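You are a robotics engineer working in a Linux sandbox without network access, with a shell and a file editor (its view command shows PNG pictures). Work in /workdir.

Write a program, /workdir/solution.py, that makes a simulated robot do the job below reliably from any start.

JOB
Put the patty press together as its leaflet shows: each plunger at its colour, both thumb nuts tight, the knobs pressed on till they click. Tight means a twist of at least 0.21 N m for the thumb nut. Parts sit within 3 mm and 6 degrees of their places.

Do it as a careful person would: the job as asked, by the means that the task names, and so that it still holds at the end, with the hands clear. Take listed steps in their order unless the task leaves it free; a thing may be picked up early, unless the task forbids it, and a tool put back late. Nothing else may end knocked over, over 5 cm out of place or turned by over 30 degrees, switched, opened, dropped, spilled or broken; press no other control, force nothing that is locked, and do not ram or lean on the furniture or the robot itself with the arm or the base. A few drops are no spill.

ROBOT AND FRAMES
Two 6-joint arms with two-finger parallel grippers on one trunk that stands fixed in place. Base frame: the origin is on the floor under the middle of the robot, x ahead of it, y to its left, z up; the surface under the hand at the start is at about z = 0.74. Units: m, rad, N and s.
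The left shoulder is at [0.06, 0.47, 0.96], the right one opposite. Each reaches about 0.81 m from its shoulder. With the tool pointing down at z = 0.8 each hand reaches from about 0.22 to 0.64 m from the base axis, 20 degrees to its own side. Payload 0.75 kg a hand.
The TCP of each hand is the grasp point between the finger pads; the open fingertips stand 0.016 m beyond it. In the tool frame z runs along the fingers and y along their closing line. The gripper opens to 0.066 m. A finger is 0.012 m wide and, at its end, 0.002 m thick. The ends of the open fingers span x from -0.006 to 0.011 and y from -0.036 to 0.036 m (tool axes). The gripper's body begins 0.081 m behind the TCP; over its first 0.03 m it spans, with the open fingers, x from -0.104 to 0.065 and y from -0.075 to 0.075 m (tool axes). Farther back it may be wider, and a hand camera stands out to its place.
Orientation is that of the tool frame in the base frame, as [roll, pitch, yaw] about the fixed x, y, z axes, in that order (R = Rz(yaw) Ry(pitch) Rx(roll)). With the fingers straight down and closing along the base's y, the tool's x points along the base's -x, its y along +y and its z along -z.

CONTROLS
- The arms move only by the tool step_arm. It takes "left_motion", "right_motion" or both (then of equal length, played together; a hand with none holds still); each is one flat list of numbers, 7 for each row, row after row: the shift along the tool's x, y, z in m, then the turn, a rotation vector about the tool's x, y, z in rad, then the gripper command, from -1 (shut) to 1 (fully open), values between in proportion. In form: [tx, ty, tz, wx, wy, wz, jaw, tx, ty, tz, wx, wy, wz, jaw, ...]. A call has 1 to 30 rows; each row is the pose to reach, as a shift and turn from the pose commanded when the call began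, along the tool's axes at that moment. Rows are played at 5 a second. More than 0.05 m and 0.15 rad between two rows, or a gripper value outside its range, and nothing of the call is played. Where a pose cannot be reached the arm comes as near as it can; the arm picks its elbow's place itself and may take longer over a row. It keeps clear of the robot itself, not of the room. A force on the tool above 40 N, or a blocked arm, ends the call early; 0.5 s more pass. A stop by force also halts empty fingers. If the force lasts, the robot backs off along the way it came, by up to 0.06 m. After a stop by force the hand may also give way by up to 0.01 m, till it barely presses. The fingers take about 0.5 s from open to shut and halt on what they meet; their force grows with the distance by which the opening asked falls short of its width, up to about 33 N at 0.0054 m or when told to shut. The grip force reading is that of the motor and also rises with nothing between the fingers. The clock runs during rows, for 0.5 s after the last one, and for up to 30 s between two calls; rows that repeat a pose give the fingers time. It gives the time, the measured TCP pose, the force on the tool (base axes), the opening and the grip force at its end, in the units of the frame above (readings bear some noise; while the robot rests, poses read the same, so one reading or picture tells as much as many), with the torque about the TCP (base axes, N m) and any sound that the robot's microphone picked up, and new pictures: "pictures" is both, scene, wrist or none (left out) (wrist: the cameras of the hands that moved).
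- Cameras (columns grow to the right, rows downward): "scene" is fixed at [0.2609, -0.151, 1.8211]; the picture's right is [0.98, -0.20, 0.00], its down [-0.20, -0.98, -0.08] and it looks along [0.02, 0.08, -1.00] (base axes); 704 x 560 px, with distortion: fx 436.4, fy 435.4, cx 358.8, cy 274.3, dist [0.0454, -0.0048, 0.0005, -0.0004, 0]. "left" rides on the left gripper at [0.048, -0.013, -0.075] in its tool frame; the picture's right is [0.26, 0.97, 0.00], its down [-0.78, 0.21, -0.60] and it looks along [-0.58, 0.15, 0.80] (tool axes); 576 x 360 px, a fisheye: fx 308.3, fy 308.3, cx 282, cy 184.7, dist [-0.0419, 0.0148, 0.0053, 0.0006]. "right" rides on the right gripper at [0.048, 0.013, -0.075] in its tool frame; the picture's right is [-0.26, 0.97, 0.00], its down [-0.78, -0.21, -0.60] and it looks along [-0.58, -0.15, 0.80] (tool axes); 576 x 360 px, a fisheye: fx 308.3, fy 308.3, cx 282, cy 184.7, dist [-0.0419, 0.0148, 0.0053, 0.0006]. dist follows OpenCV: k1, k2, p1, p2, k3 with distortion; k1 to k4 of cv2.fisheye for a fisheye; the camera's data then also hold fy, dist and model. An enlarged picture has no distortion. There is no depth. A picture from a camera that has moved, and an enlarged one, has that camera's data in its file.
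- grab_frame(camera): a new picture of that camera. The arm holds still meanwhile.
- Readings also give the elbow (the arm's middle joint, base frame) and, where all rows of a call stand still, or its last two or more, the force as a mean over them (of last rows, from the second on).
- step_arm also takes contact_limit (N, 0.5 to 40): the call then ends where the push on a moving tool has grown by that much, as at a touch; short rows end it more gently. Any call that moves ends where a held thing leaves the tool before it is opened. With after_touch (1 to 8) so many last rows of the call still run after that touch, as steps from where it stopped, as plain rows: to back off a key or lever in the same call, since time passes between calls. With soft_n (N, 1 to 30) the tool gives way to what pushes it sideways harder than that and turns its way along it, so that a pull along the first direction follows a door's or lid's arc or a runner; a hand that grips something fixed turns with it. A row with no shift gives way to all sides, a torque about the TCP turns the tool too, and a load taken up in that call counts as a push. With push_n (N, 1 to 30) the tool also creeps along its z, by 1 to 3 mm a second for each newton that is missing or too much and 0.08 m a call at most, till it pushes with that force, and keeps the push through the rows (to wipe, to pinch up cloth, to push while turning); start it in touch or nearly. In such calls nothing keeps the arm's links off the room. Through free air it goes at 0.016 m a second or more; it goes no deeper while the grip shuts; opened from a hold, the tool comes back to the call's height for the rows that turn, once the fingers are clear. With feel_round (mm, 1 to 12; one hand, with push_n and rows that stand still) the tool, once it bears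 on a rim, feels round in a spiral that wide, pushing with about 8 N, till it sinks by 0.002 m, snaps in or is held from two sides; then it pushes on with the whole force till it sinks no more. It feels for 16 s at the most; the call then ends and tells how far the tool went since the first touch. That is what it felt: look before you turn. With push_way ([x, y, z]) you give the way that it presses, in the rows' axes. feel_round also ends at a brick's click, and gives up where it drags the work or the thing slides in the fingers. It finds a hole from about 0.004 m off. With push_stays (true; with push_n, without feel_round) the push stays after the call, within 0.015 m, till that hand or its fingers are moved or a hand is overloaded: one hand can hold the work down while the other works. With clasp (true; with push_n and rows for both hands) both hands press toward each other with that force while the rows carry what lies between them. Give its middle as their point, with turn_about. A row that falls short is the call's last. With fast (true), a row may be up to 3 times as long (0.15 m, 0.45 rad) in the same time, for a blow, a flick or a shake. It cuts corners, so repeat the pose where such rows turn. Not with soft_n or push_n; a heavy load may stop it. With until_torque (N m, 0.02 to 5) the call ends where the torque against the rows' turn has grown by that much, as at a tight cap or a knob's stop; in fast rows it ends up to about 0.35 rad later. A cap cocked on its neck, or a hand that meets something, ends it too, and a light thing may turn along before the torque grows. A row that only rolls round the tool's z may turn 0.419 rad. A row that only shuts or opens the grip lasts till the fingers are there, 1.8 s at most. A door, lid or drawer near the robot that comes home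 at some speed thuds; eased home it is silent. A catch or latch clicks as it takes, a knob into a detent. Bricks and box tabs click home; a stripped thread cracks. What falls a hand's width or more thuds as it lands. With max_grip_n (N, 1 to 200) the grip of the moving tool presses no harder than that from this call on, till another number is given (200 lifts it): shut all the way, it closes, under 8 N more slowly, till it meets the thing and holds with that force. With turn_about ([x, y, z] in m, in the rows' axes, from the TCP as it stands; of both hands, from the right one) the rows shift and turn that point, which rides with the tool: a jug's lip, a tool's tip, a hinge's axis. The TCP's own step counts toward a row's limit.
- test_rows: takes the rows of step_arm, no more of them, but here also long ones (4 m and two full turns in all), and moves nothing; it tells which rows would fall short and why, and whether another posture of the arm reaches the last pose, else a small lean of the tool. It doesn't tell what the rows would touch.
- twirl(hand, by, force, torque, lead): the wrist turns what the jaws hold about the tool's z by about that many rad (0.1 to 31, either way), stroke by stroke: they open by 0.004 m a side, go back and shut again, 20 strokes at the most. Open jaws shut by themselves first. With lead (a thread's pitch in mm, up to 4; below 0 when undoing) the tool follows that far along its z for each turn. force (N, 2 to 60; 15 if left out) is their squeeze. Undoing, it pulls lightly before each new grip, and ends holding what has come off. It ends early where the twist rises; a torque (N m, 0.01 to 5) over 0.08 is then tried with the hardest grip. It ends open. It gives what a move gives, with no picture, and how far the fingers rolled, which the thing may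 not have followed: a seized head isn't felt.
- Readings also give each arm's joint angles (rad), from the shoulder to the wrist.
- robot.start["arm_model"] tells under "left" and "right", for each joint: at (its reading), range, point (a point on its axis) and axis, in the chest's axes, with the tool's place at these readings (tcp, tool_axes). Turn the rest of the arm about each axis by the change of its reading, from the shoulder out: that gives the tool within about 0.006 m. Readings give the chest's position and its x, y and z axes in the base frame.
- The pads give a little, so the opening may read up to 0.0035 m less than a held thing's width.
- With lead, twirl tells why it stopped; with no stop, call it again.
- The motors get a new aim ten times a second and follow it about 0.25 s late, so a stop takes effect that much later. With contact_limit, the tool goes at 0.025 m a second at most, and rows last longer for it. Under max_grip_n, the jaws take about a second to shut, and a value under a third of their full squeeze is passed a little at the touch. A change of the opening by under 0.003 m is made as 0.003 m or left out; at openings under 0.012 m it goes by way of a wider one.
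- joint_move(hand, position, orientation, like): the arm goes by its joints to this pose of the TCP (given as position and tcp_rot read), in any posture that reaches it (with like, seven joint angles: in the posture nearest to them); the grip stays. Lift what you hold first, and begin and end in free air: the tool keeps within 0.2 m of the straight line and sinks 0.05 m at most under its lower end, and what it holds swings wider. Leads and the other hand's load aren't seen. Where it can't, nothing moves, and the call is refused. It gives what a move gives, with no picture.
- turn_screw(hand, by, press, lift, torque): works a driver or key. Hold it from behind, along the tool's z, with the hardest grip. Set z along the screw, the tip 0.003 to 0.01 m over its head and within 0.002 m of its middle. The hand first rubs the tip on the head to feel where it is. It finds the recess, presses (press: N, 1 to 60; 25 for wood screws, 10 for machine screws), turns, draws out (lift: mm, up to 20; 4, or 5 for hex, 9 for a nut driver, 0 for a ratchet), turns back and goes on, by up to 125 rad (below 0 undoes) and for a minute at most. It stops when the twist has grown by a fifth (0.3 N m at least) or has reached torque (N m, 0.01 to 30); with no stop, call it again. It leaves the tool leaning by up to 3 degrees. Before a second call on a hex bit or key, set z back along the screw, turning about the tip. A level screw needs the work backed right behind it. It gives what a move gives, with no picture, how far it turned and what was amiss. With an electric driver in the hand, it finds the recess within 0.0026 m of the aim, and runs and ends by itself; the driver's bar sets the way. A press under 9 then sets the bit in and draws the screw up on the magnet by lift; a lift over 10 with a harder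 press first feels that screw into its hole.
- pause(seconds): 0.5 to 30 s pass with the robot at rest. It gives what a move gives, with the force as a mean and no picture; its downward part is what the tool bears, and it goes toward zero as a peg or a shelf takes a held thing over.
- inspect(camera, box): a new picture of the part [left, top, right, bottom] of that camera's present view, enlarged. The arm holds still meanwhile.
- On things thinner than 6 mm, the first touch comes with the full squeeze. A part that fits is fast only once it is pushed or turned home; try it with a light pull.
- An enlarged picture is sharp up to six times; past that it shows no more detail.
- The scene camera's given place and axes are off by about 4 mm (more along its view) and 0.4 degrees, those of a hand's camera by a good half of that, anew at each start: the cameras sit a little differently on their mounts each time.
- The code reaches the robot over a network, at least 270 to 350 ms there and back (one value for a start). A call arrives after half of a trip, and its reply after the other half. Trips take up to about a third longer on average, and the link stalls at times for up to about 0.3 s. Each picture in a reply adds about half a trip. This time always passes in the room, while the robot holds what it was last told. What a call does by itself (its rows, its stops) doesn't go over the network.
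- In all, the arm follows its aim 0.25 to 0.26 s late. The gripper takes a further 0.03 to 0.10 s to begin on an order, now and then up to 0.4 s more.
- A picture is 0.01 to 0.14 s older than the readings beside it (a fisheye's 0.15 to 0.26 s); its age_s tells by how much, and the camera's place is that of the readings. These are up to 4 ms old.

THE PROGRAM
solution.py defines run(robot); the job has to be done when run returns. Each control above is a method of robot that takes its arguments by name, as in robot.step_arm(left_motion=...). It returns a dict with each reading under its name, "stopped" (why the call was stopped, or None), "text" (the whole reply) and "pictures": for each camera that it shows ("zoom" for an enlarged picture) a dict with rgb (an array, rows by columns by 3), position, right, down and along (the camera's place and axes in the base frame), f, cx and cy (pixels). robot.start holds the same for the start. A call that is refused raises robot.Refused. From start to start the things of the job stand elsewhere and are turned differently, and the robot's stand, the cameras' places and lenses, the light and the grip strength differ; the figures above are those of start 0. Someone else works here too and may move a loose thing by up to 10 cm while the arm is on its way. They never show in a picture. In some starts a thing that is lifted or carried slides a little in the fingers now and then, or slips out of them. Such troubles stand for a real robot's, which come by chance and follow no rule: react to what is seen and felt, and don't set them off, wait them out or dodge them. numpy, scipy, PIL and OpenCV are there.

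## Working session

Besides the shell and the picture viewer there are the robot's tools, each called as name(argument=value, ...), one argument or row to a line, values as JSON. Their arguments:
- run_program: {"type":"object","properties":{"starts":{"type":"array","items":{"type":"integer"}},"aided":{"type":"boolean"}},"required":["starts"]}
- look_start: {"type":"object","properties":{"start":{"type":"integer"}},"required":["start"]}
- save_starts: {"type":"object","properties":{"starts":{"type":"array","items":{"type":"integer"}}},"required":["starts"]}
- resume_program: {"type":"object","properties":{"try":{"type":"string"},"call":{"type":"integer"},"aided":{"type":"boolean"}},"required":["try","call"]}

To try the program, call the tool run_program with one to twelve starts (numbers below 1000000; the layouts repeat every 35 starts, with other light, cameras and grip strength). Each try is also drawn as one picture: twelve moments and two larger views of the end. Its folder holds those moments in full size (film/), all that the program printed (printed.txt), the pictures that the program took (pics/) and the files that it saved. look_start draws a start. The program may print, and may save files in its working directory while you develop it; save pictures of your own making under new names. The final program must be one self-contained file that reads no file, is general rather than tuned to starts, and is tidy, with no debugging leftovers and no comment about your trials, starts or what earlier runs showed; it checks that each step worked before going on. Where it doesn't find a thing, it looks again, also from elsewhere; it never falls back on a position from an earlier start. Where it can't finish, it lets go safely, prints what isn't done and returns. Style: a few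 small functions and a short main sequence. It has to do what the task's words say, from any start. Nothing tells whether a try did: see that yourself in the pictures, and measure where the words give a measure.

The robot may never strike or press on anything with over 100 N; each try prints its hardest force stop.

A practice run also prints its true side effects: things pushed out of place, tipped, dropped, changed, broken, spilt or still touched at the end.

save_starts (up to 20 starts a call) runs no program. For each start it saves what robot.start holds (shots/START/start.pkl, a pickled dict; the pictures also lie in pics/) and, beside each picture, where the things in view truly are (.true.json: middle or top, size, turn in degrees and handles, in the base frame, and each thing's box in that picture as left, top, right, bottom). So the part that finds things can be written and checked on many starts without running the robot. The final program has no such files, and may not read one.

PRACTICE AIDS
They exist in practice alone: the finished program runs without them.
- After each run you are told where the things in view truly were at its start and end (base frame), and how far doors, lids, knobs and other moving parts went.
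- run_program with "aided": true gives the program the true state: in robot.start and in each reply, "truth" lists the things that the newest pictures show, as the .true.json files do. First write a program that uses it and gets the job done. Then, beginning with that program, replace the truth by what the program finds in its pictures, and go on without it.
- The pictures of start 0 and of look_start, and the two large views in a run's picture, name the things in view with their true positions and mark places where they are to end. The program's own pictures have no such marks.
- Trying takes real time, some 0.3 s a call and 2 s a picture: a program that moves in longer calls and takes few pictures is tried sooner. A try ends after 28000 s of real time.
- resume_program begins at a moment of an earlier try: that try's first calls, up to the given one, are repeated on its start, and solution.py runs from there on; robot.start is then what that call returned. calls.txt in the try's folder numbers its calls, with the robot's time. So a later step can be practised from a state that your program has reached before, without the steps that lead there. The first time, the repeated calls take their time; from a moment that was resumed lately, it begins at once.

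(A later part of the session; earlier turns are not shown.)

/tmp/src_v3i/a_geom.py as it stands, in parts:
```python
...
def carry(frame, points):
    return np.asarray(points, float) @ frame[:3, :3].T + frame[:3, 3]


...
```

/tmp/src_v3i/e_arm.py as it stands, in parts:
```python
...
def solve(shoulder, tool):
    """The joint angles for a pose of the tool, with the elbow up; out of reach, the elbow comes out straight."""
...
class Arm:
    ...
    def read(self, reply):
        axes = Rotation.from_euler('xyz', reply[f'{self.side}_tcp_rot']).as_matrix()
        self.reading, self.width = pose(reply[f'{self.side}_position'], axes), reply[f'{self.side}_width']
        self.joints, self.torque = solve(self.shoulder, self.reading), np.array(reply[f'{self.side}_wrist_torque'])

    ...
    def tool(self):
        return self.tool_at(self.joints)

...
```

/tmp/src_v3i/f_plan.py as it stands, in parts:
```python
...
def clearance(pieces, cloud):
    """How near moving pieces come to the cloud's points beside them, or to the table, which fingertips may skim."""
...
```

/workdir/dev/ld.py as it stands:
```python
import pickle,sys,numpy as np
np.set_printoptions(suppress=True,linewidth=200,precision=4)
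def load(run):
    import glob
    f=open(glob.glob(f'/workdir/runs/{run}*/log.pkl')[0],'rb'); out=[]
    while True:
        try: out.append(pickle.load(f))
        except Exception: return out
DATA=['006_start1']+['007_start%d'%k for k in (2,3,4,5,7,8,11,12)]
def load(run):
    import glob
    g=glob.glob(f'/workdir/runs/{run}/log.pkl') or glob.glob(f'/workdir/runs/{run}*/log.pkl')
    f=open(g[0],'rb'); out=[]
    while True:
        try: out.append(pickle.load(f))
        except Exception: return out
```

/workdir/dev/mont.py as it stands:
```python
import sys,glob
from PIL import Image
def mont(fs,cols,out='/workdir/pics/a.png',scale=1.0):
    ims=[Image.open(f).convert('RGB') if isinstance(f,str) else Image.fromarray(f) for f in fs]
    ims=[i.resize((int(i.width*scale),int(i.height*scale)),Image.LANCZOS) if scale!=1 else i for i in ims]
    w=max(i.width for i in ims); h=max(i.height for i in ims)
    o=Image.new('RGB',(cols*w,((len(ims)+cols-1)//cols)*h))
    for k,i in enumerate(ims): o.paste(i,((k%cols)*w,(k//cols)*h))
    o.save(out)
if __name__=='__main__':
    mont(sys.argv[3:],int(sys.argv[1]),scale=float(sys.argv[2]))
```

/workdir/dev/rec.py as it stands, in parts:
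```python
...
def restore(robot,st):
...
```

```bash
cd /workdir; cat src/b_shapes.py; cat dev/ov.py; ls runs/044_start212/pics | sed -n 1,200p | tr '\n' ' ' | cut -c1-1800
```

```text
# ---------------------------------------------------------------- shapes (given in mm)

def round_shape(*profile, at=0.0, sides=40):
    """The corners of a convex turned shape, from (radius, height) pairs."""
    angle = np.arange(sides) * 2 * np.pi / sides
    return MM * np.concatenate([np.c_[r * np.cos(angle), at + r * np.sin(angle), z + 0 * angle] for r, z in profile])


def box_shape(xs, ys, zs):
    return MM * np.array([(x, y, z) for x in xs for y in ys for z in zs], float)


class Solid:
    """A convex shape, which may have a bore along its z."""

    def __init__(self, corners, bore=0.0):
        hull = ConvexHull(corners)
        self.corners, self.planes, self.bore = corners, np.unique(hull.equations.round(7), axis=0), bore
        self.middle = corners.mean(0)
        self.reach = norm(corners - self.middle, axis=1).max()
        skin = np.linspace(corners[hull.simplices], corners[np.roll(hull.simplices, 1, 1)], 2 + int(self.reach / (3 * MM)))
        skin = skin[::-1].reshape(-1, 3)
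        self.skin = skin[np.unique(np.round(skin / (5 * MM)), axis=0, return_index=True)[1]]

    def distance(self, points):
        """How near the nearest of the points comes to the solid, at the least."""
        near = points[norm(points - self.middle, axis=1) < self.reach + 0.04]
        return (near @ self.planes[:, :3].T + self.planes[:, 3]).max(1).min(initial=0.04)

    def blocks(self, eye, points, margin):
        """Which lines of sight, ending a little short of their points, pass through the solid grown by margin."""
        rays = points - eye
        length = norm(rays, axis=1)
        hit = norm(np.cross(rays, self.middle - eye), axis=1) < (self.reach + 2 * abs(margin)) * length
        slope = rays[hit] @ self.planes[:, :3].T
        with np.errstate(divide='ignore', invalid='ignore'):
            cut = (margin - self.planes[:, 3] - self.planes[:, :3] @ eye) / slope
        enter = np.where(slope < 0, cut, 0).max(1, initial=0)
        leave = np.where(slope >= 0, cut, 1).min(1, initial=1)
        leave = np.minimum(leave, 1 - max(0, 3 * margin) / length[hit])
        widest = np.maximum(*(norm(eye[:2] + share.clip(0, 1)[:, None] * rays[hit, :2], axis=1) for share in (enter, leave)))
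        hit[hit] = (enter < leave) & (widest >= (self.bore - margin) * (margin < 0))
        return hit


PLATE, PEG_TOP, POST_TOP = 14, 22, 97
PEGS, POSTS = (66, 0, -66), (118, -118)
COLOURS = ('red', 'yellow', 'green')
FINGERTIP = np.r_[box_shape((-2.6, 7.3), (0.2, 2), (16.9,)), box_shape((-19.5, 16.4), (4.9, 23.3), (-30,))]
BODIES = {
    'disc': [round_shape((22.6, 0), (23.3, 0.7), (23.3, 14), (22.3, 15))],
    'ring': [round_shape((27.8, 0), (27.8, 42))],
    'plunger': [round_shape((21.8, 0), (23.2, 1.5), (23.2, 12.4), (22.4, 13.3)),
                round_shape((5.8, 13), (5.8, 93), (5, 94), sides=16),
                round_shape((3.9, 93.5), (3.9, 103), (2.8, 104), sides=16)],
    'spacer': [round_shape((10.8, 0), (11.3, 0.5), (11.3, 54.5), (10.8, 55), sides=24)],
    'bar': [box_shape((-16, 16), (-135, 135), (0, 12))],
    'nut': [round_shape((14.75, 5), (14.75, 15))],
    'knob': [round_shape((11.6, 0), (11.6, 13), sides=24),
             round_shape((17, 12.5), (17.8, 13.3), (17.8, 22.3), (16.5, 23.6), (9, 26))],
    'base': [box_shape((-47.5, 47.5), (-135, 135), (0, PLATE))]
    + [round_shape((5, PLATE), (5, 78), (4, POST_TOP - 1), (3, POST_TOP), at=y, sides=12) for y in POSTS]
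    + [round_shape((4, PLATE), (4, PEG_TOP - 1), (3, PEG_TOP), at=y, sides=12) for y in PEGS],
    'labels': [box_shape((-45, -32), (-91, 91), (PLATE - 1, PLATE))],
    'tip': [FINGERTIP],
    'finger': [FINGERTIP, np.r_[box_shape((-19.5, 16.4), (5, 24), (-29,)), box_shape((-12, 12), (39,), (-29,)),
                                box_shape((-23, 23), (6, 37), (-43,)), box_shape((-30, 28), (4, 42), (-81,))]],
    'hand': [box_shape((-25, 25), (-75, 75), (-105, -81)), box_shape((-104, 0), (-22, 22), (-135, -83)),
             box_shape((0, 66), (-30, 30), (-100, -70)), box_shape((-32, 32), (-30, 30), (-230, -81))],
    'link': [box_shape((-85, 40), (-45, 45), (-340, 40))],
}
SOLIDS = {kind: [Solid(corners, 24.1 * MM * (kind == 'ring')) for corners in shapes] for kind, shapes in BODIES.items()}
FACES = {
    'ring': [(round_shape((27.8, 42)), 'steel'), (round_shape((24.1, 42)), '-steel')],
    'nut': [(round_shape((4.3, 15), sides=20), 'hole')],
    'base': [(box_shape((-47.5, 47.5), (-135, 135), (PLATE,)), 'grey')],
}
UNDERSIDES = {kind: round_shape((radius, 0), sides=20) for kind, radius in (('disc', 6.3), ('nut', 8.7), ('knob', 4.2))}
# From near by, shiny parts show no steady colour, but these borders show as steps of any kind.
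SHINY = {
    'ring': BODIES['ring'] + [round_shape((27.8, 42)), round_shape((24.1, 42)), round_shape((24.1, 0))],
    'spacer': BODIES['spacer'] + [round_shape((6, 55), sides=20)],
    'bar': BODIES['bar'] + [box_shape((-16, 16), (-135, 135), (12,))]
    + [round_shape((6.9 if y in PEGS else 5.5, 12), at=y, sides=20) for y in PEGS + POSTS],
}
NEAR = 0.3
# the tilts (degrees) other than upright at which a part can rest, and about which it can lean on something
RESTS = {'disc': (90, 180), 'ring': (90,), 'plunger': (102,), 'spacer': (90,), 'bar': (), 'nut': (90, 180), 'knob': (65, 90, 180)}
PROPPED = {'disc': (18,), 'ring': (18,), 'plunger': (93, 110), 'spacer': (76,)}
TUBES = ('ring', 'spacer')


class Part:
    """A rigid thing, with its frame under the middle of its foot."""

    def __init__(self, kind, tone, frame, labels=()):
        self.kind, self.tone, self.frame, self.labels = kind, tone, frame, labels
        self.solids = SOLIDS[kind]
        self.fitted, self.snug, self.fast, self.moves, self.origin = False, False, False, 0, frame

    def __str__(self):
        return f'{self.tone} {self.kind}' if self.tone in COLOURS else self.kind

    @property
    def place(self):
        return self.frame[:3, 3]

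    @property
    def corners(self):
        return carry(self.frame, np.concatenate([solid.corners for solid in self.solids]))

    @property
    def height(self):
        return max(solid.corners[:, 2].max() for solid in self.solids)

    @property
    def middle(self):
        return carry(self.frame, self.height / 2 * UP)

    @property
    def upright(self):
        return tilt_of(self.frame) < 0.5

    @property
    def lying(self):
        return abs(self.frame[2, 2]) < 0.8

    @property
    def askew(self):
        rests = np.array((0, *RESTS.get(self.kind, ()))) * DEG
        return self.corners[:, 2].min() > TABLE + 8 * MM or abs(rests - tilt_of(self.frame)).min() > 0.1 * DEG

    @property
    def freedom(self):
        """How far the part may be off its frame, in each of the six ways."""
        if self.fitted:
            return np.array([1.2 * MM, 1.2 * MM, 0.5 * MM, 0.6 * DEG, 0.6 * DEG, 0])
        long = self.lying or self.kind in ('bar', 'base')
        return np.r_[5 * MM, 5 * MM, self.askew * np.array([1.5 * MM, 4 * DEG, 4 * DEG]), long * 4 * DEG]

    def at(self, frame):
        return Part(self.kind, self.tone, frame)

    def resting(self, tilt, yaw, spot):
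        """The part as it would rest at a tilt (degrees), with its middle over a spot."""
        part = self.at(pose(axes=turn(UP * yaw) @ turn((0, tilt * DEG, 0))) @ pose(-self.height / 2 * UP))
        return self.at(shifted(part.frame, spot - min(part.place[2], part.corners[:, 2].min()) * UP))

    def outlines(self, eye):
        """Convex shapes whose borders show in a picture, each with the tone inside it."""
        if self.kind in SHINY and (norm(eye - self.place) < NEAR or self.lying and self.tone == 'grey'):
            return [(corners, 'any') for corners in SHINY[self.kind]]
        shapes = [] if self.tone == 'grey' else [(solid.corners, self.tone) for solid in self.solids]
        labels = [(box_shape((-44.9, -32.3), (y - 25, y + 25), (PLATE,)), tone) for y, tone in zip(PEGS, self.labels)]
        if self.kind in UNDERSIDES and carry(inv(self.frame), eye)[2] < 0:
            return shapes + [(UNDERSIDES[self.kind], 'any')]
        return shapes + FACES.get(self.kind, []) + labels


# ov.py run cols scale n1 n2 ... : overlays of the sights at these calls
import sys,os; os.chdir('/workdir/dev')
exec(open('lib.py').read())
def mk(ts):
    out=[]
    for k,t,f,l,fit in ts: p=Part(k,t,f,l); p.fitted=fit; out.append(p)
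    return out
def sights(run):
    out=[];rep={}
    for n,name,kw,r in load(run):
        if r is not None: rep[n]=r
        if name=='note:sight':
            m=max(k for k in rep if k<=n and kw['side'] in rep[k].get('pictures',{}))
            v=View(rep[m]['pictures'][kw['side']],kw['wood']); v.frame=kw['cam']; out.append((n,v,mk(kw['things']),mk(kw['fingers']),kw,rep[m]))
    return out
if __name__=='__main__':
    run,cols,scale=sys.argv[1],int(sys.argv[2]),float(sys.argv[3]); want=[int(x) for x in sys.argv[4:]]
    ims=[]
    for n,v,ts,fs,kw,r in sights(run):
        if n in want:
            im=draw(v,ts,ts+fs,scale); cv2.putText(im,str(n),(5,20),0,.7,(255,255,255),2); ims.append(im)
    mont(ims,cols)
000_left.json 000_left.png 000_right.json 000_right.png 000_scene.json 000_scene.png 004_scene.json 004_scene.png 005_zoom.json 005_zoom.png 006_zoom.json 006_zoom.png 007_zoom.json 007_zoom.png 008_zoom.json 008_zoom.png 009_zoom.json 009_zoom.png 010_zoom.json 010_zoom.png 011_zoom.json 011_zoom.png 012_zoom.json 012_zoom.png 013_left.json 013_left.png 015_left.json 015_left.png 016_left.json 016_left.png 021_right.json 021_right.png 023_right.json 023_right.png 024_right.json 024_right.png 029_left.json 029_left.png 031_left.json 031_left.png 039_left.json 039_left.png 047_left.json 047_left.png 051_scene.json 051_scene.png 052_zoom.json 052_zoom.png 053_zoom.json 053_zoom.png 054_zoom.json 054_zoom.png 055_zoom.json 055_zoom.png 056_zoom.json 056_zoom.png 057_zoom.json 057_zoom.png 058_zoom.json 058_zoom.png 059_zoom.json 059_zoom.png 060_left.json 060_left.png 062_left.json 062_left.png 072_left.json 072_left.png 081_left.json 081_left.png 086_scene.json 086_scene.png 087_zoom.json 087_zoom.png 088_zoom.json 088_zoom.png 089_zoom.json 089_zoom.png 090_zoom.json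 090_zoom.png 091_zoom.json 091_zoom.png 092_zoom.json 092_zoom.png 093_zoom.json 093_zoom.png 094_zoom.json 094_zoom.png 097_left.json 097_left.png 098_left.json 098_left.png 1004_right.json 1004_right.png 1005_right.json 1005_right.png 1012_right.json 1012_right.png 1013_right.json 1013_right.png 1024_right.json 1024_right.png 1025_right.json 1025_right.png 1026_right.json 1026_right.png 107_left.json 107_left.png 109_left.json 109_left.png 117_left.json 117_left.png 1188_right.json 1188_right.png 118_left.json 118_left.png 1193_right.json 1193_right.png 1194_right.json 1194_right.png 1209_right.json 1209_right.png 1214_left.json 1214_left.png 1215_left.json 1215_left.png 1222_left.json 1222_left.png 1228_l
```

```bash
cd /workdir; cat src/f_plan.py; cat src/g_sight.py
```

```text
# ---------------------------------------------------------------- planning grasps and routes

# kind: its width across the grip, the opening to come and go with, the grip's height over its foot,
# and other heights that may serve once it has fallen, or where it is hard to reach (mm)
GRIPS = {'disc': (47, 62, 10.5, 4.5), 'ring': (56, 66, 29, 13, 35), 'plunger': (12, 30, 50, 32, 72), 'spacer': (23, 37, 41, 14, 28),
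         'bar': (32, 41, 10), 'nut': (30, 42, 11, 5), 'knob': (36, 50, 19, 15.5)}
GRIPS = {kind: MM * np.array(sizes) for kind, sizes in GRIPS.items()}
LEANS, HEADINGS = np.arange(-176, 181, 4) * DEG, np.arange(36) * 10 * DEG
HOVER = 22 * MM
# points along the front edge of the robot's own stand
STAND = np.array(list(product((0.13, 0.155, 0.18), np.arange(-0.8, 0.8, 0.01), (0.8, 0.83))))
Hold = namedtuple('Hold', 'cost arm tool end jaws', defaults=(np.inf, None, None, None, None))


def way_out(part, frame, tool):
    """How far the tool has to back off along its axis from a part at this frame to be clear over it or beside it."""
    along, height = -tool[:3, 2] @ frame[:3, 2], carry(inv(frame) @ tool, PINCH)[2]
    beyond, along = part.height - height if along > 0 else height, np.clip(abs(along), 0.1, 0.999)
    return min((beyond + 9 * MM) / along, (GRIPS[part.kind][0] / 2 + 14 * MM) / np.sqrt(1 - along ** 2))


def cloud_of(things):
    return np.concatenate([carry(thing.frame, solid.skin) for thing in things for solid in thing.solids])


def clearance(pieces, cloud):
    """How near moving pieces come to the cloud's points beside them, or to the table, which fingertips may skim."""
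    nearest = 0.04
    for piece in pieces:
        corners = piece.corners
        low, high = corners.min(0), corners.max(0)
        near = cloud[cloud[:, 2] > low[2] - (piece.kind != 'finger') * 0.04]
        for way in (0, 1):
            near = near[(near[:, way] > low[way] - 0.04) & (near[:, way] < high[way] + 0.04)]
        near = carry(inv(piece.frame), near)
        nearest = min(nearest, *(solid.distance(near) for solid in piece.solids))
        nearest = min(nearest, {'hand': low[2] - TABLE, 'finger': 8 * (low[2] - TABLE)}.get(piece.kind, nearest))
    return nearest


def grasp_pose(point, heading, lean):
    """The tool pinching a point with its closing line square to the z axis; a positive lean has the camera behind the fingers."""
    axes = turn(UP * heading) @ turn((0, -lean, 0)) @ np.diag([-1.0, 1.0, -1.0])
    return pose(point - axes @ PINCH, axes)


class Stances:
    """The ways for an arm to hold a part with its foot at a frame, and up to rise over it, worked out lean by lean.

    Leans count from the part's own axis. Poses like the shunned ones, in which something went wrong, cost more.
    """

    def __init__(self, arm, part, frame, cloud, rise=15 * MM):
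        self.arm, self.part, self.frame, self.rise, self.known = arm, part, frame, rise, {}
        self.cloud = np.r_[cloud, carry(frame, part.solids[0].skin)] if part.kind == 'plunger' else cloud
        self.jaws, self.along = Jaws(*GRIPS[part.kind][:2]), 0
        self.heights = [height for height in GRIPS[part.kind][2:] if height >= GRIPS[part.kind][2] * part.upright]
        lying = part.at(frame).lying
        ahead = (UP if lying else frame[:3, 3] - arm.shoulder) @ frame[:3, :3]
        steepness = 0.75 if frame is part.frame else 0.99
        self.headings = np.arctan2(ahead[1], ahead[0]) - HEADINGS[abs(np.cos(HEADINGS)) >= lying * steepness]
        if part.kind == 'bar':
            side = np.sign(frame[1, 1] * arm.shoulder[1])
            self.along, self.headings = side * POSTS[0] * MM, [-side * np.pi / 2]

    def price(self, height, lean):
        """What a grip costs: it should lean little, be at the usual height, and leave the part's foot in the camera's view."""
        slant, foot = abs(abs(lean) - tilt_of(self.frame)), abs(height * np.sin(lean) - 3 * MM)
        toll = 0.15 * (lean < 0) + 1.5 * (self.part.upright and height != self.heights[0])
        return (slant / (35 * DEG)) ** 2 + 1.5 * ramp(foot, 0.022, 0.04) + toll if slant < 66 * DEG else np.inf

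    def cost(self, tool):
        """How awkward it is to come and go with open fingers, and to grip and lift the part in this pose."""
        arm, (width, opening), room = self.arm, self.jaws, np.inf
        raised, out = shifted(tool, self.rise * UP), backed(tool, way_out(self.part, self.frame, tool) + 4 * MM)
        if not all(arm.reaches(stop, 0.02) for stop in (tool, raised, out)):
            return np.inf
        for stop, apart in ((tool, opening), (tool, width), (raised, width), (arm.drawn_in(backed(out, HOVER)), opening)):
            room = min(room, clearance(arm.body(stop, apart), self.cloud) / MM)
            if room < 0:
                return np.inf
        joints = np.array([arm.joints_for(stop) for stop in (raised, out)])
        tight = np.maximum(0, 0.25 - np.minimum(joints - LOWEST, HIGHEST - joints).min(0)) @ (0, 0, 7, 2, 2, 3)
        shunned = sum(norm(gap(tool, other) * np.repeat((50, 4), 3)) < 1 for other in arm.shunned)
        return 3 * max(0, 1 - room / 16) ** 2 + 4 * max(0, 3.5 - room) + tight + shunned + 4 * tool[2, 1] ** 2

    def costs(self, tools):
        return [self.cost(tool) for tool in tools]

    def at(self, height, lean):
        if (height, lean) not in self.known:
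            tools = [self.frame @ grasp_pose((0, self.along, height), heading, lean) for heading in self.headings]
            self.known[height, lean] = [(cost, self.arm.joints_for(tool)[5], tool)
                                        for cost, tool in zip(self.costs(tools), tools) if cost < np.inf]
        return self.known[height, lean]


class Endwise(Stances):
    """Stances that hold a lying spacer by its ends: where it is, or else anyhow turned over a spot."""

    def __init__(self, arm, part, cloud, spot=None):
        here = part.frame @ pose(part.height / 2 * UP, turn((0, -np.pi / 2, 0)))
        super().__init__(arm, part, here if spot is None else pose(spot + GRIPS[part.kind][0] / 2 * UP), cloud)
        self.jaws, self.heights = Jaws(part.height, WIDEST), [0]
        self.headings = (-np.pi / 2, np.pi / 2) if spot is None else self.headings


def screwed(tool, frame, angle):
    """The pose turned clockwise about the upright through a frame."""
    return twist(np.r_[0, 0, 0, -angle * UP], frame[:3, 3]) @ tool


def best_stroke(costs):
    """The cost and the angle of the handiest turn from the first of some poses that follow each other clockwise."""
    return min(zip(np.maximum.accumulate(costs)[5:14] + 5 / HEADINGS[5:14], HEADINGS[5:14]))


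class Strokes(Stances):
    """Stances from which the part can also be turned clockwise, the farther the better."""

    def costs(self, tools):
        costs = super().costs(tools)
        return [best_stroke(np.roll(costs, -index))[0] for index in range(len(tools))]


def best_hold(start, end):
    """The best way for one arm to take a part from one stance to another."""
    best = Hold()
    for price, way in sorted((start.price(*way) + end.price(*way), way) for way in product(start.heights, LEANS)):
        if price < best.cost and start.at(*way):
            for (cost, roll, tool), (end_cost, end_roll, end_tool) in product(start.at(*way), end.at(*way)):
                total = price + cost + end_cost + abs(roll - end_roll) * (0.1 + abs(np.sin(way[1])))
                if total < best.cost:
                    best = Hold(total, start.arm, tool, end_tool, start.jaws)
    return best


def route(arm, end, cloud):
    """Rows of joint angles to a pose: up, across and down, no higher than needed to keep clear."""
    def room(joints):
        tool = arm.tool_at(joints)
        load = [arm.held.at(shifted(tool @ arm.grip, -drop * UP)) for drop in drops]
        lowest = [piece.corners[:, 2].min() - TABLE for piece in load] + [tool[2, 3] - 0.017 - TABLE]
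        pieces = arm.body(tool, max(arm.width, arm.opening))
        return min(*lowest, clearance(pieces + load, cloud), clearance(pieces[:2], cloud + 0.02 * UP))
    options, drops = [], {0, max(0, arm.slack - HOVER)} if arm.held else ()
    for height in np.arange(min(arm.tool[2, 3], end[2, 3]), TABLE + 0.36, 0.02):
        stops = [arm.joints_for(arm.drawn_in(shifted(tool, max(0, height - tool[2, 3]) * UP))) for tool in (arm.tool, end)]
        least = min(room(joints) for joints in np.linspace(*stops, 4 + int(norm(stops[1] - stops[0]) / 0.04)))
        options.append((least, stops))
        if least > 0.02:
            break
    least, stops = max(options, key=lambda option: option[0])
    log('route', least * 1e3, len(options))  # dev
    return joint_path(arm, [arm.joints, *stops, arm.joints_for(end)])
# ---------------------------------------------------------------- what a hand's camera tells

DRIFT = np.diag(np.square([0.002, 0.002, 0.002, 0.005, 0.005, 0.005] + [0.002] * 3))
SLIDE = np.array([2.5 * MM, 0.7 * MM, 2.5 * MM, 0.7 * DEG, 3 * DEG, 0.7 * DEG])
REACHES = ((3, 2, 2), (6, 4, 3, 2), (13, 8, 5, 3, 2))
TURNED = grid(0, 0, 0, *[(8 * DEG, 1.33 * DEG)] * 3)


class Sight:
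    """A hand camera's picture, tied to the arm's belief of where its tool is."""

    def __init__(self, arm, picture):
        self.arm, self.picture, self.located = arm, View(picture, arm.wood), False
        self.mount, arm.wood = inv(arm.reading) @ self.picture.frame, self.picture.wood

    @property
    def view(self):
        shift = np.median([np.zeros(3), *self.arm.lens_shifts, *self.arm.lens_shifts], axis=0)
        self.picture.frame = self.arm.tool @ shifted(self.mount, shift)
        return self.picture

    def hiders(self):
        arm = self.arm
        if arm.held:
            arm.held.frame = arm.tool @ arm.grip
        return arm.fingers(arm.tool, arm.width)

    def find_mount(self):
        """Learns from the fingertips how far the camera sits off its nominal place."""
        tool, fingers = self.arm.tool, self.hiders()
        tips = [Part('tip', 'black', finger.frame) for finger in fingers]
        fit = Fit([self.view], tips, [], tool[:3, 3], [2 * MM] * 3 + [0] * 3, (12, 8, 5, 3, 2))
        if fit.support.min() > 0.5:
            self.arm.lens_shifts.append((inv(fit.motion @ tool) @ self.view.frame - self.mount)[:3, 3])
        log('mount', fit.support, (inv(fit.motion @ tool) @ self.view.frame - self.mount)[:3, 3] * 1e3)  # dev

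    def find_grip(self):
        """Measures how the held part sits in the fingers, through which it may have slid down; tells if it was seen."""
        def trial(drop, reaches):
            guess = part.at(shifted(part.frame, -drop * UP))
            fit = Fit([self.view], [guess], fingers + [guess], carry(arm.tool, PINCH), spread, reaches)
            score = fit.support @ fit.seen / (fit.seen.sum() + 30) - 0.01 * fit.amounts @ fit.amounts - 0.04 * (drop > 0)
            return score, fit, fit.motion @ guess.frame
        arm, part = self.arm, self.arm.held
        spread = np.kron(np.eye(2), arm.tool[:3, :3]) * SLIDE
        before = arm.grip
        for drops in (np.arange(0, arm.slack + 4 * MM, 4 * MM), [0]):
            fingers = self.hiders()
            _, fit, frame = max((trial(*way) for way in product(drops, REACHES)), key=lambda entry: entry[0])
            arm.grip = inv(arm.tool) @ frame
        log('grip', str(part), fit.quality, fit.seen, gap(arm.tool @ before, arm.tool @ arm.grip) * ([1e3] * 3 + [1 / DEG] * 3))  # dev
        if fit.quality < 0.4:
            arm.grip = before
        return fit.quality >= 0.4

    def correct(self, motion):
        """Shares a motion of the map in the picture out among the arm's errors; gives their gain."""
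        arm, seen = self.arm, inv(motion) @ self.arm.tool
        for _ in range(2):
            slopes = self.slopes()
            gain = arm.doubt @ slopes.T @ inv(slopes @ arm.doubt @ slopes.T)
            arm.error = arm.error + gain @ gap(arm.tool, seen)
        return gain

    def slopes(self):
        return np.c_[jacobian(self.arm.shoulder, self.arm.joints + self.arm.error[:6]), np.eye(6)[:, :3]]

    def locate(self, things, wide=False):
        """Corrects the arm's error so that the map lies on the picture; tells if it does."""
        arm, marks = self.arm, [thing for thing in things if thing is not self.arm.held]
        before = arm.error
        tool = arm.tool  # dev
        moved = 1.0 if arm.seen_at is None else min(1.0, 0.05 + norm(arm.joints - arm.seen_at))
        arm.doubt = arm.doubt + moved * DRIFT
        if wide:
            self.correct(best_guess(self.view, marks, self.hiders() + things, self.view.eye, TURNED))
        for reaches in ((14, 8, 5), (4, 2, 2)):
            prior = self.slopes() @ arm.doubt @ self.slopes().T
            fit = Fit([self.view], marks, self.hiders() + things, arm.tool[:3, 3], np.linalg.cholesky(prior), reaches)
            gain = self.correct(fit.motion)
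        log('locate', arm.side, fit.quality, fit.seen.sum(), gap(tool, arm.tool) * ([1e3] * 3 + [1 / DEG] * 3), np.sqrt(np.diag(fit.doubt)) * ([1e3] * 3 + [1 / DEG] * 3))  # dev
        self.located = fit.quality >= 0.35
        if self.located:
            kept = np.eye(9) - gain @ self.slopes()
            arm.doubt, arm.seen_at = kept @ arm.doubt @ kept.T + gain @ fit.doubt @ gain.T, arm.joints
        else:
            arm.error = before
        return self.located

    def refit(self, part, things):
        """Moves a part's place on the map to where the picture shows it; tells how well its border, or else its top, was seen."""
        before = part.frame
        fit = settle([self.view], part, self.hiders() + things, (10, 6, 3, 2))
        log('refit', str(part), fit.quality, gap(before, part.frame) * ([1e3] * 3 + [1 / DEG] * 3), fit.seen.sum())  # dev
        if fit.quality < 0.4:
            part.frame = before
        if fit.seen.sum() >= FEW:
            return fit.quality
        top = self.view.project(carry(before, [[part.height * UP]]))
        return (self.view.sample(top, self.view.likeness(part.tone)) * self.view.covers(top)).item()
```

```bash
cd /workdir/dev; export OMP_NUM_THREADS=1; sed -n 76,125p ../runs/044_start212/log.txt | cut -c1-220; cat tmp2.py; cat rec.py
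```

```text
75 plan disc 4.98 [[left 24.00 24.00 [0.85 -2.13] [0.69 -2.39]]] 
75 route 24.24 1
77 mount [0.66 0.66] [-2.26 -1.61 -1.33]
77 locate left 0.72 392 [-5.25 1.77 -3.02 1.02 0.66 -0.76] [0.20 0.18 0.33 0.19 0.17 0.10]
77 refit disc 1.00 [-0.03 0.02 0.00 0.00 0.00 0.00] 87
78 mount [0.66 0.66] [-2.59 0.12 -1.37]
78 locate left 0.94 283 [2.59 -0.45 1.40 0.22 0.01 -0.13] [0.13 0.13 0.27 0.17 0.16 0.09]
78 refit disc 1.00 [-0.00 0.01 0.00 0.00 0.00 0.00] 101
80 align 1 [[-0.54 -0.19 -0.19 0.10 2.07 4.12]] [0.39]
81 descent [[-0.60 -0.33 -2.88]]
83 align 1 [[-0.81 -0.43 1.43 -1.48 1.39 0.91]] [-0.72]
84 closed [45.80]
85 OFF 6.50 False
85 route 37.54 7
86 grip disc 0.83 [120] [0.91 -0.16 1.55 -0.45 -0.11 0.05]
86 locate left 0.85 646 [-0.27 -0.49 0.86 -0.08 -0.28 0.26] [0.17 0.14 0.17 0.10 0.10 0.04]
87 grip disc 0.83 [120] [-0.19 -0.24 -0.02 0.05 0.01 0.07]
87 locate left 0.84 554 [-0.29 0.01 0.09 0.09 0.04 -0.03] [0.13 0.11 0.16 0.08 0.09 0.04]
88 align 0 [[-0.10 0.01 1.77 -3.27 3.08 -2.34]] [0.34]
89 lower 5.00 [[0.95 -1.33 7.47]]
90 lower -1.50 [[1.04 -1.72 7.21]]
91 wiggle 7.21 [[-0.41 -0.28 6.76]]
92 lower 3.76 [[0.53 -1.41 7.23]]
93 lower -1.50 [[1.45 -1.55 7.43]]
94 grip disc 0.84 [120] [-0.05 0.13 -0.22 0.16 0.05 0.05]
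94 locate left 0.85 565 [1.26 -0.74 0.39 -0.16 -0.21 0.11] [0.13 0.11 0.16 0.08 0.08 0.04]
95 grip disc 0.82 [120] [-0.02 0.22 -0.30 -0.02 -0.02 0.04]
95 locate left 0.83 551 [-0.15 0.08 -0.02 0.01 -0.03 -0.03] [0.13 0.12 0.16 0.08 0.08 0.04]
97 align 1 [[0.04 -0.38 1.65 0.29 0.98 -0.64]] [0.90]
98 lower 4.43 [[0.70 -0.46 6.90]]
99 lower -1.50 [[1.98 -1.77 7.24]]
100 wiggle 7.24 [[0.93 -0.01 6.77]]
101 lower 3.77 [[1.02 -0.20 7.17]]
102 lower -1.50 [[2.28 -1.42 7.31]]
103 grip disc 0.83 [120] [0.05 -0.29 0.71 -0.16 -0.02 0.05]
103 locate left 0.84 577 [-0.40 0.33 -0.38 0.03 0.06 -0.00] [0.13 0.11 0.16 0.07 0.08 0.04]
104 grip disc 0.84 [120] [0.49 -0.01 -0.40 0.06 0.01 0.07]
104 locate left 0.83 544 [-1.05 -0.25 -0.02 -0.05 0.18 0.02] [0.12 0.12 0.15 0.07 0.08 0.04]
109 align 4 [[-0.14 -0.33 -0.82 -3.43 2.54 1.23]] [1.32]
110 lower 4.31 [[1.21 -1.64 10.47]]
111 wiggle 10.47 [[-1.39 0.67 8.43]]
112 lower 5.43 [[0.11 -1.01 7.07]]
113 lower -1.50 [[1.18 -2.39 7.22]]
114 grip disc 0.84 [120] [-0.55 0.38 -0.17 -0.12 -0.03 0.04]
114 locate left 0.85 575 [1.45 -0.44 2.17 -0.02 -0.20 -0.08] [0.13 0.11 0.17 0.07 0.08 0.04]
115 grip disc 0.84 [120] [0.18 -0.14 0.04 -0.07 -0.02 0.06]
115 locate left 0.86 549 [-1.68 0.25 -1.93 0.03 0.31 0.06] [0.13 0.12 0.17 0.08 0.08 0.04]
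120 align 4 [[0.53 -1.00 -0.70 -3.23 0.90 0.64]] [0.35]
121 lower 4.22 [[0.30 -0.62 7.35]]
122 lower -1.50 [[1.20 -0.59 7.17]]
exec(open('ov.py').read().split("if __name__")[0])
run=sys.argv[1]; lo,hi=int(sys.argv[2]),int(sys.argv[3]); peg=np.array([.52,-.009,.7615])
for n,v,ts,fs,kw,r in sights(run):
    if lo<=n<=hi and kw['held'] is not None:
        d=ts[kw['held']]; fr=kw['tool']@kw['grip']; mid=carry(fr,7.5*MM*UP); goal=carry(ts[0].frame,(0,.066,.0215))
        T=[t for t in r['truth'] if 'disc' in t['name']]; t=min(T,key=lambda t:norm(np.array(t['centre'])-peg))
        print(n,'believed',((mid-goal)*1e3).round(1),'true',((t['centre']-peg)*1e3).round(1),'err',((mid-goal-t['centre']+peg)*1e3).round(1),'tilt',t['tilt'],round(tilt_of(fr)/DEG,1))
print(ts[0].frame.round(4))
for n,name,kw,r in load(run):
    if name=='note:map': 
        print([(k,f[:2,3].round(4).tolist()) for k,t,f,l,fit in kw['things']]); break
# ---- dev recorder ----
import pickle as _pk
import numpy as np
DEBUG = False
_REC = []
class Rec:
    def __init__(s, robot):
        s._r=robot; s.Refused=robot.Refused; s.start=robot.start; s._f=open('log.pkl','wb'); s.n=0; _REC[:]=[s]; s.last=robot.start; s.truth=[]
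        s._dump('start',{},robot.start)
    def _dump(s,name,kw,r):
        _pk.dump((s.n,name,kw,r),s._f); s._f.flush(); s.n+=1
    def note(s,name,**kw):
        _pk.dump((s.n-1,'note:'+name,kw,None),s._f); s._f.flush()
    def __getattr__(s,name):
        def call(**kw):
            try: r=getattr(s._r,name)(**kw)
            except s.Refused as e:
                print('REFUSED',name,e); raise
            s._dump(name,kw,r); s.last=r; s.truth=r.get("truth") or getattr(s,"truth",[]); return r
        return call
def _fmt(x):
    if isinstance(x,str): return x
    if isinstance(x,(int,np.integer)): return str(x)
    if isinstance(x,(float,np.floating)): return f'{x:.2f}'
    if isinstance(x,(list,tuple,np.ndarray)): return '['+' '.join(_fmt(y) for y in x)+']'
    return str(x)
def log(*a): print(_REC[0].n-1 if _REC else '',*[_fmt(x) for x in a],flush=True,file=open('log.txt','a'))
def _things(ts): return [(t.kind,t.tone,t.frame.copy(),t.labels,t.fitted) for t in ts]
def note(name,*a):
    if not _REC: return
    if name=='map': _REC[0].note(name,things=_things(a[0]))
    elif name=='sight':
        s,ts=a; arm=s.arm; f=s.hiders()
        _REC[0].note(name,side=arm.side,cam=s.view.frame.copy(),tool=arm.tool,things=_things(ts),fingers=_things(f),held=ts.index(arm.held) if arm.held else None,wood=s.picture.wood,error=arm.error.copy(),doubt=arm.doubt.copy(),grip=arm.grip,lens=list(arm.lens_shifts))
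    elif name in('state','aligned'): _REC[0].note(name,state=_state(a[0]))
    else: _REC[0].note(name,args=a)
def _state(b):
    ts=b.things
    if b.base is None: return None
    return dict(things=_things(ts),more=[dict(fast=t.fast,moves=t.moves,origin=t.origin) for t in ts],bare=b.bare,foreign=np.packbits(b.foreign.cells),arms=[{**a.__dict__,'held':ts.index(a.held) if a.held else None,'jaws':a.jaws and tuple(a.jaws)} for a in b.arms])
def restore(robot,st):
    b=Bench.__new__(Bench); b.robot=robot; b.heard=''; b.undone=[]; b.rests=None; ts=[]
    for k,t,f,l,fit in st['things']: p=Part(k,t,f,l); p.fitted=fit; ts.append(p)
    for p,m in zip(ts,st.get('more',[])): p.__dict__.update(m)
    b.base,b.parts,b.bare=ts[0],ts[1:],st['bare']; b.arms=[]
    sh=Plan.xy.shape[:2]; b.foreign=Foreign(np.unpackbits(st["foreign"])[:sh[0]*sh[1]].reshape(sh)>0)
    for d in st['arms']:
        a=Arm.__new__(Arm); a.__dict__.update(d); a.held=None if d['held'] is None else ts[d['held']]; b.arms.append(a); a.jaws=d.get('jaws') and Jaws(*d['jaws']); [a.__dict__.setdefault(*x) for x in (("jaws",None),("jolted",False),("grip_seen",False),("aim",None),("shunned",[]))]
    b.rests={a:grasp_pose((.28,np.sign(a.shoulder[1])*.6,1.04),np.arctan2(np.sign(a.shoulder[1])*.13,.22),0) for a in b.arms}
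    return b
def truth_of(kind,frame):
    T=[t for t in getattr(_REC[0],'truth',[]) if (kind in t['name'] and ('knob' in t['name'])==(kind=='knob'))]
    if not T: return ''
    t=min(T,key=lambda t:norm(np.array(t['centre'])-frame[:3,3]))
    return f"true {t['centre']} tilt {t['tilt']} yaw {t['yaw']}"
```

```bash
cd /workdir/dev; export OMP_NUM_THREADS=1; cat > tmp3.py <<'EOF'
exec(open('ov.py').read().split("if __name__")[0])
run=sys.argv[1]; lo,hi=int(sys.argv[2]),int(sys.argv[3])
st=None
for n,name,kw,r in load(run):
    if n>hi: break
    if name=='note:aligned' and n>=lo:
        st=kw['state']; b=restore(None,st); arm=[a for a in b.arms if a.held][0]
        cloud=b.cloud(arm.held)
        print('aligned',n)
    elif r is not None and st and name=='step_arm':
        arm.read(r)
        body=arm.body(arm.tool,arm.width)
        print(n,[round(clearance([p],cloud)*1e3,1) for p in body],(carry(arm.tool@arm.grip,(0,0,0))*1e3).round(1),'F',r[arm.side+'_wrist_force'],'j',np.round(r[arm.side+'_joint angles'],3), 'cmd', solve(arm.shoulder,arm.command).round(3) if 0 else '')
EOF
timeout 550 python tmp3.py 044_start212 85 125; timeout 300 python ov.py 044_start212 2 1.4 87 104 114 260
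```

```text
Traceback (most recent call last):
  File "/workdir/dev/tmp3.py", line 7, in <module>
    st=kw['state']; b=restore(None,st); arm=[a for a in b.arms if a.held][0]
                      ^^^^^^^
NameError: name 'restore' is not defined. Did you mean: 'rest_pose'?
```

```bash
cd /workdir/dev; export OMP_NUM_THREADS=1; cat lib.py | head -30; cat t_state.py | head -12
```

```text
import glob
DEBUG=False
for _f in sorted(glob.glob('/workdir/src/[a-y]_*.py')): exec(compile(open(_f).read(),_f,'exec'))
from ld import load,DATA
from mont import mont
def draw(view,parts,things,scale=1,motion=np.eye(4),reach=2):
    img=cv2.resize(view.lens['rgb'],None,fx=scale,fy=scale,interpolation=cv2.INTER_CUBIC).copy()
    e=Edges(view,parts,things)
    if len(e.points):
        px,_=e.in_picture(view,motion); f,n,s=e.search(view,motion,reach)
        for p,q,w in zip(px,f,s):
            c=(0,255,0) if w>.5 and norm(p-q)<1.5 else (255,0,255)
            cv2.circle(img,tuple(int(round(((x+.5)*scale-.5)*16)) for x in p),14,c,-1,cv2.LINE_AA,4)
    return img
def survey_of(L):
    V=[View(r['pictures']['zoom']) for n,name,kw,r in L if name=='inspect' and kw['camera']=='scene'][:5]
    plan=Plan(V,(.2,-.5),(.8,.6)); s,base=find_base(V,plan)
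    return V,base,find_loose(V,plan,[base]),s
def wrist_pics(L,h=None):
    out=[];last=None
    for n,name,kw,r in L:
        if r is None: continue
        if 'left_position' in r: last=r
        for c,p in r.get('pictures',{}).items():
            cam=kw['camera'] if c=='zoom' else c
            if cam!='scene' and (h is None or cam==h): out.append((cam,p,last,n))
    return out
def log(*a): pass
def note(*a): pass
def truth_of(*a): return ''
exec(open('t_plan.py').read().split("if __name__")[0])
from rec import _state
exec(open('rec.py').read().split("def restore")[1].split("def truth_of")[0].join(["def restore",""]))
def state_of(run,k=-1):
    S=[kw['state'] for n,name,kw,r in load(run) if name=='note:state']
    b=restore(None,S[k])
    for p in b.parts:
        if p.kind=='spacer': p.tone='dark'
    return b
if __name__=='__main__':
    run,kind=sys.argv[1:3]; b=state_of(run); t=time.time(); out=[]
    print([(str(p),p.middle.round(3),p.frame[:3,2].round(2)) for p in b.loose if tilt_of(p.frame)>.3], b.base.place)
```

View /workdir/pics/a.png

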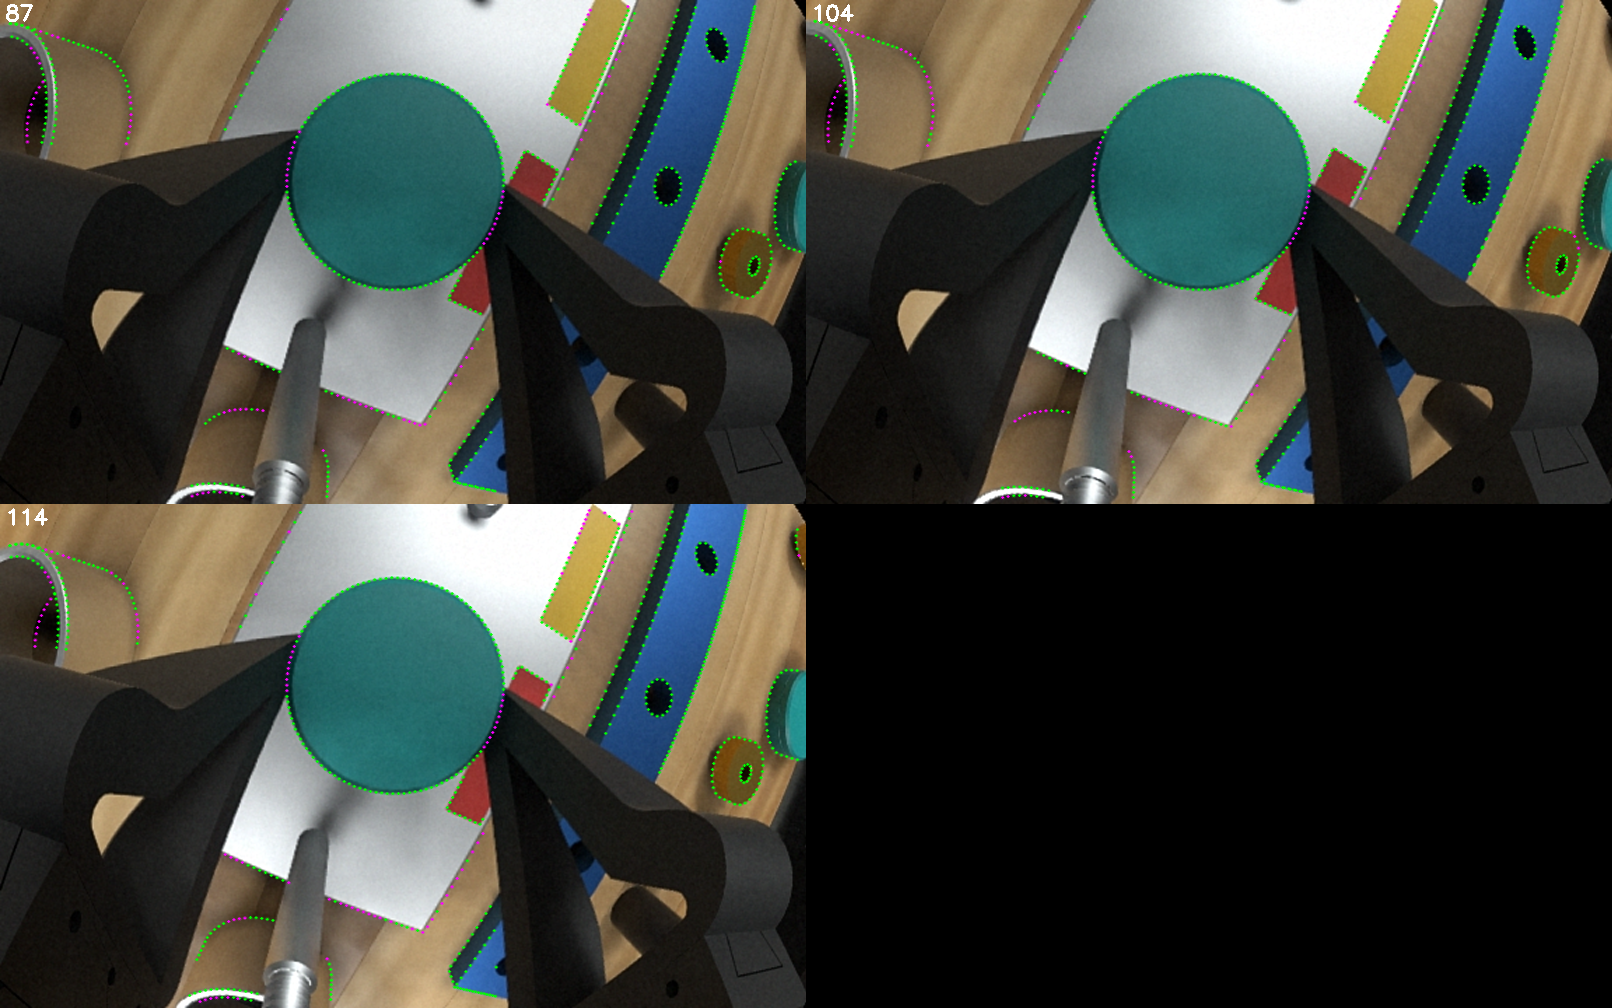

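```bash
cd /workdir/dev; export OMP_NUM_THREADS=1; sed -i '1a exec(open("rec.py").read().split("def restore")[1].split("def truth_of")[0].join(["def restore",""]))' tmp3.py; timeout 550 python tmp3.py 044_start212 85 125
```

```text
aligned 88
89 [np.float64(18.2), np.float64(11.5), np.float64(7.6)] [522.2 -22.2 761.5] F [3.8, -3.3, -0.5] j [0.749 1.14  0.    0.681 0.229 0.967 2.396] cmd 
90 [np.float64(18.2), np.float64(11.6), np.float64(7.1)] [522.2 -22.6 761.2] F [-6.9, 6.5, 3.3] j [0.747 1.136 0.    0.688 0.236 0.958 2.382] cmd 
91 [np.float64(19.3), np.float64(10.8), np.float64(7.5)] [520.8 -21.1 760.8] F [-2.4, 1.3, 2.0] j [0.749 1.136 0.    0.688 0.229 0.967 2.389] cmd 
92 [np.float64(18.6), np.float64(11.3), np.float64(7.3)] [521.7 -22.3 761.2] F [-3.1, 2.5, 0.2] j [0.747 1.138 0.    0.686 0.236 0.962 2.389] cmd 
93 [np.float64(17.8), np.float64(11.9), np.float64(7.3)] [522.7 -22.4 761.4] F [-6.4, 5.7, 4.7] j [0.747 1.138 0.    0.686 0.236 0.958 2.388] cmd 
94 [np.float64(30.4), np.float64(12.9), np.float64(17.1)] [523.3 -22.  772. ] F [1.4, -1.6, -3.9] j [0.747 1.124 0.    0.677 0.229 0.983 2.395] cmd 
95 [np.float64(32.9), np.float64(10.3), np.float64(16.4)] [519.5 -20.5 770.2] F [-2.4, 1.5, 0.3] j [0.747 1.115 0.    0.7   0.236 0.979 2.386] cmd 
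96 [np.float64(32.4), np.float64(10.9), np.float64(11.2)] [520.7 -21.  764.8] F [8.0, -7.5, -1.2] j [0.747 1.126 0.    0.696 0.236 0.969 2.391] cmd 
97 [np.float64(32.8), np.float64(10.4), np.float64(10.8)] [520.1 -20.1 763.9] F [0.8, -0.5, -1.5] j [0.747 1.124 0.    0.703 0.236 0.967 2.386] cmd 
aligned 97
98 [np.float64(18.2), np.float64(11.7), np.float64(7.7)] [521.9 -21.3 760.9] F [-6.1, 6.5, -0.7] j [0.747 1.133 0.    0.695 0.237 0.963 2.386] cmd 
99 [np.float64(17.3), np.float64(12.3), np.float64(7.2)] [523.2 -22.6 761.2] F [-3.3, 2.3, 2.5] j [0.747 1.133 0.    0.695 0.241 0.953 2.379] cmd 
100 [np.float64(17.9), np.float64(11.8), np.float64(7.8)] [522.1 -20.9 760.8] F [4.4, -4.7, 1.5] j [0.747 1.133 0.    0.696 0.234 0.963 2.386] cmd 
101 [np.float64(17.8), np.float64(11.9), np.float64(8.0)] [522.2 -21.1 761.2] F [-7.7, 6.4, 0.2] j [0.747 1.133 0.    0.695 0.234 0.963 2.386] cmd 
102 [np.float64(16.9), np.float64(12.6), np.float64(7.4)] [523.5 -22.3 761.3] F [-1.9, 1.6, 1.0] j [0.745 1.133 0.    0.695 0.239 0.953 2.381] cmd 
103 [np.float64(31.1), np.float64(13.3), np.float64(18.8)] [523.8 -23.5 774.5] F [0.5, 0.1, -1.1] j [0.747 1.115 0.    0.686 0.237 0.977 2.384] cmd 
104 [np.float64(30.5), np.float64(12.5), np.float64(14.7)] [522.1 -19.5 767.5] F [-4.4, 6.1, -0.4] j [0.747 1.127 0.    0.681 0.223 0.991 2.395] cmd 
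105 [np.float64(30.6), np.float64(12.5), np.float64(11.7)] [522.7 -21.1 765.3] F [9.6, -7.5, -2.3] j [0.747 1.124 0.    0.696 0.234 0.965 2.381] cmd 
106 [np.float64(31.5), np.float64(11.4), np.float64(11.4)] [521.  -19.9 764.2] F [-6.2, 4.1, -0.3] j [0.747 1.124 0.    0.702 0.234 0.97  2.381] cmd 
107 [np.float64(31.4), np.float64(11.5), np.float64(11.5)] [521.3 -19.7 764.3] F [1.0, 0.2, -1.8] j [0.745 1.119 0.    0.712 0.236 0.96  2.381] cmd 
108 [np.float64(30.0), np.float64(12.8), np.float64(12.4)] [522.7 -19.1 765.1] F [-3.9, 3.5, -1.0] j [0.745 1.117 0.    0.71  0.229 0.962 2.381] cmd 
109 [np.float64(30.5), np.float64(12.3), np.float64(13.7)] [522.  -18.8 766.2] F [-4.4, 5.6, -0.7] j [0.745 1.117 0.    0.707 0.229 0.969 2.384] cmd 
aligned 109
110 [np.float64(31.4), np.float64(11.4), np.float64(10.9)] [522.1 -21.  764.5] F [-8.2, 8.1, 1.9] j [0.745 1.122 0.    0.703 0.234 0.958 2.379] cmd 
111 [np.float64(32.7), np.float64(9.8), np.float64(10.3)] [519.5 -18.7 762.4] F [1.2, -0.7, 0.4] j [0.747 1.119 0.    0.716 0.232 0.965 2.381] cmd 
112 [np.float64(19.3), np.float64(10.7), np.float64(8.2)] [521.  -20.4 761.1] F [-4.3, 3.2, -0.6] j [0.747 1.127 0.    0.705 0.234 0.958 2.379] cmd 
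113 [np.float64(18.7), np.float64(11.3), np.float64(7.6)] [522.  -21.8 761.2] F [-9.2, 8.8, 1.2] j [0.745 1.133 0.    0.696 0.237 0.956 2.377] cmd 
114 [np.float64(32.0), np.float64(11.4), np.float64(17.1)] [522.3 -23.  772.3] F [10.1, -10.1, -3.2] j [0.747 1.115 0.    0.695 0.237 0.972 2.384] cmd 
115 [np.float64(31.3), np.float64(12.3), np.float64(15.7)] [522.8 -22.1 770.2] F [3.2, -2.2, 0.1] j [0.747 1.129 0.    0.667 0.229 0.993 2.391] cmd 
116 [np.float64(32.4), np.float64(11.3), np.float64(13.3)] [522.  -23.4 767.9] F [-8.0, 8.0, 0.4] j [0.749 1.14  0.    0.654 0.225 0.998 2.391] cmd 
117 [np.float64(31.9), np.float64(11.8), np.float64(12.5)] [522.7 -23.3 767.1] F [4.8, -5.7, -0.7] j [0.749 1.14  0.    0.656 0.225 0.993 2.393] cmd 
118 [np.float64(20.5), np.float64(9.8), np.float64(8.2)] [519.9 -20.7 760.9] F [-1.3, 1.3, -0.8] j [0.749 1.14  0.    0.674 0.225 0.988 2.393] cmd 
119 [np.float64(31.6), np.float64(11.3), np.float64(10.5)] [521.7 -21.3 763.8] F [-3.6, 3.5, -1.1] j [0.749 1.14  0.    0.665 0.22  0.991 2.391] cmd 
120 [np.float64(31.9), np.float64(11.2), np.float64(12.3)] [521.7 -21.3 765.8] F [-1.6, 1.6, -1.0] j [0.749 1.134 0.    0.67  0.222 0.988 2.395] cmd 
aligned 120
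121 [np.float64(18.8), np.float64(11.4), np.float64(7.4)] [521.8 -22.9 761.3] F [0.5, -0.1, -0.3] j [0.749 1.148 0.    0.66  0.227 0.983 2.388] cmd 
122 [np.float64(18.0), np.float64(12.1), np.float64(7.1)] [522.7 -22.9 761.2] F [4.3, -1.6, 5.3] j [0.749 1.15  0.    0.66  0.227 0.979 2.388] cmd 
123 [np.float64(19.2), np.float64(10.9), np.float64(6.9)] [521.3 -21.7 760.1] F [5.9, -6.0, 3.4] j [0.749 1.147 0.    0.665 0.22  0.981 2.389] cmd 
124 [np.float64(18.5), np.float64(11.9), np.float64(6.8)] [522.2 -22.7 760.6] F [8.2, -6.7, 4.1] j [0.747 1.154 0.    0.653 0.23  0.988 2.388] cmd 
125 [np.float64(18.3), np.float64(11.8), np.float64(6.8)] [522.4 -22.9 760.9] F [8.2, -7.3, 5.4] j [0.747 1.143 0.    0.674 0.232 0.969 2.382] cmd 
```

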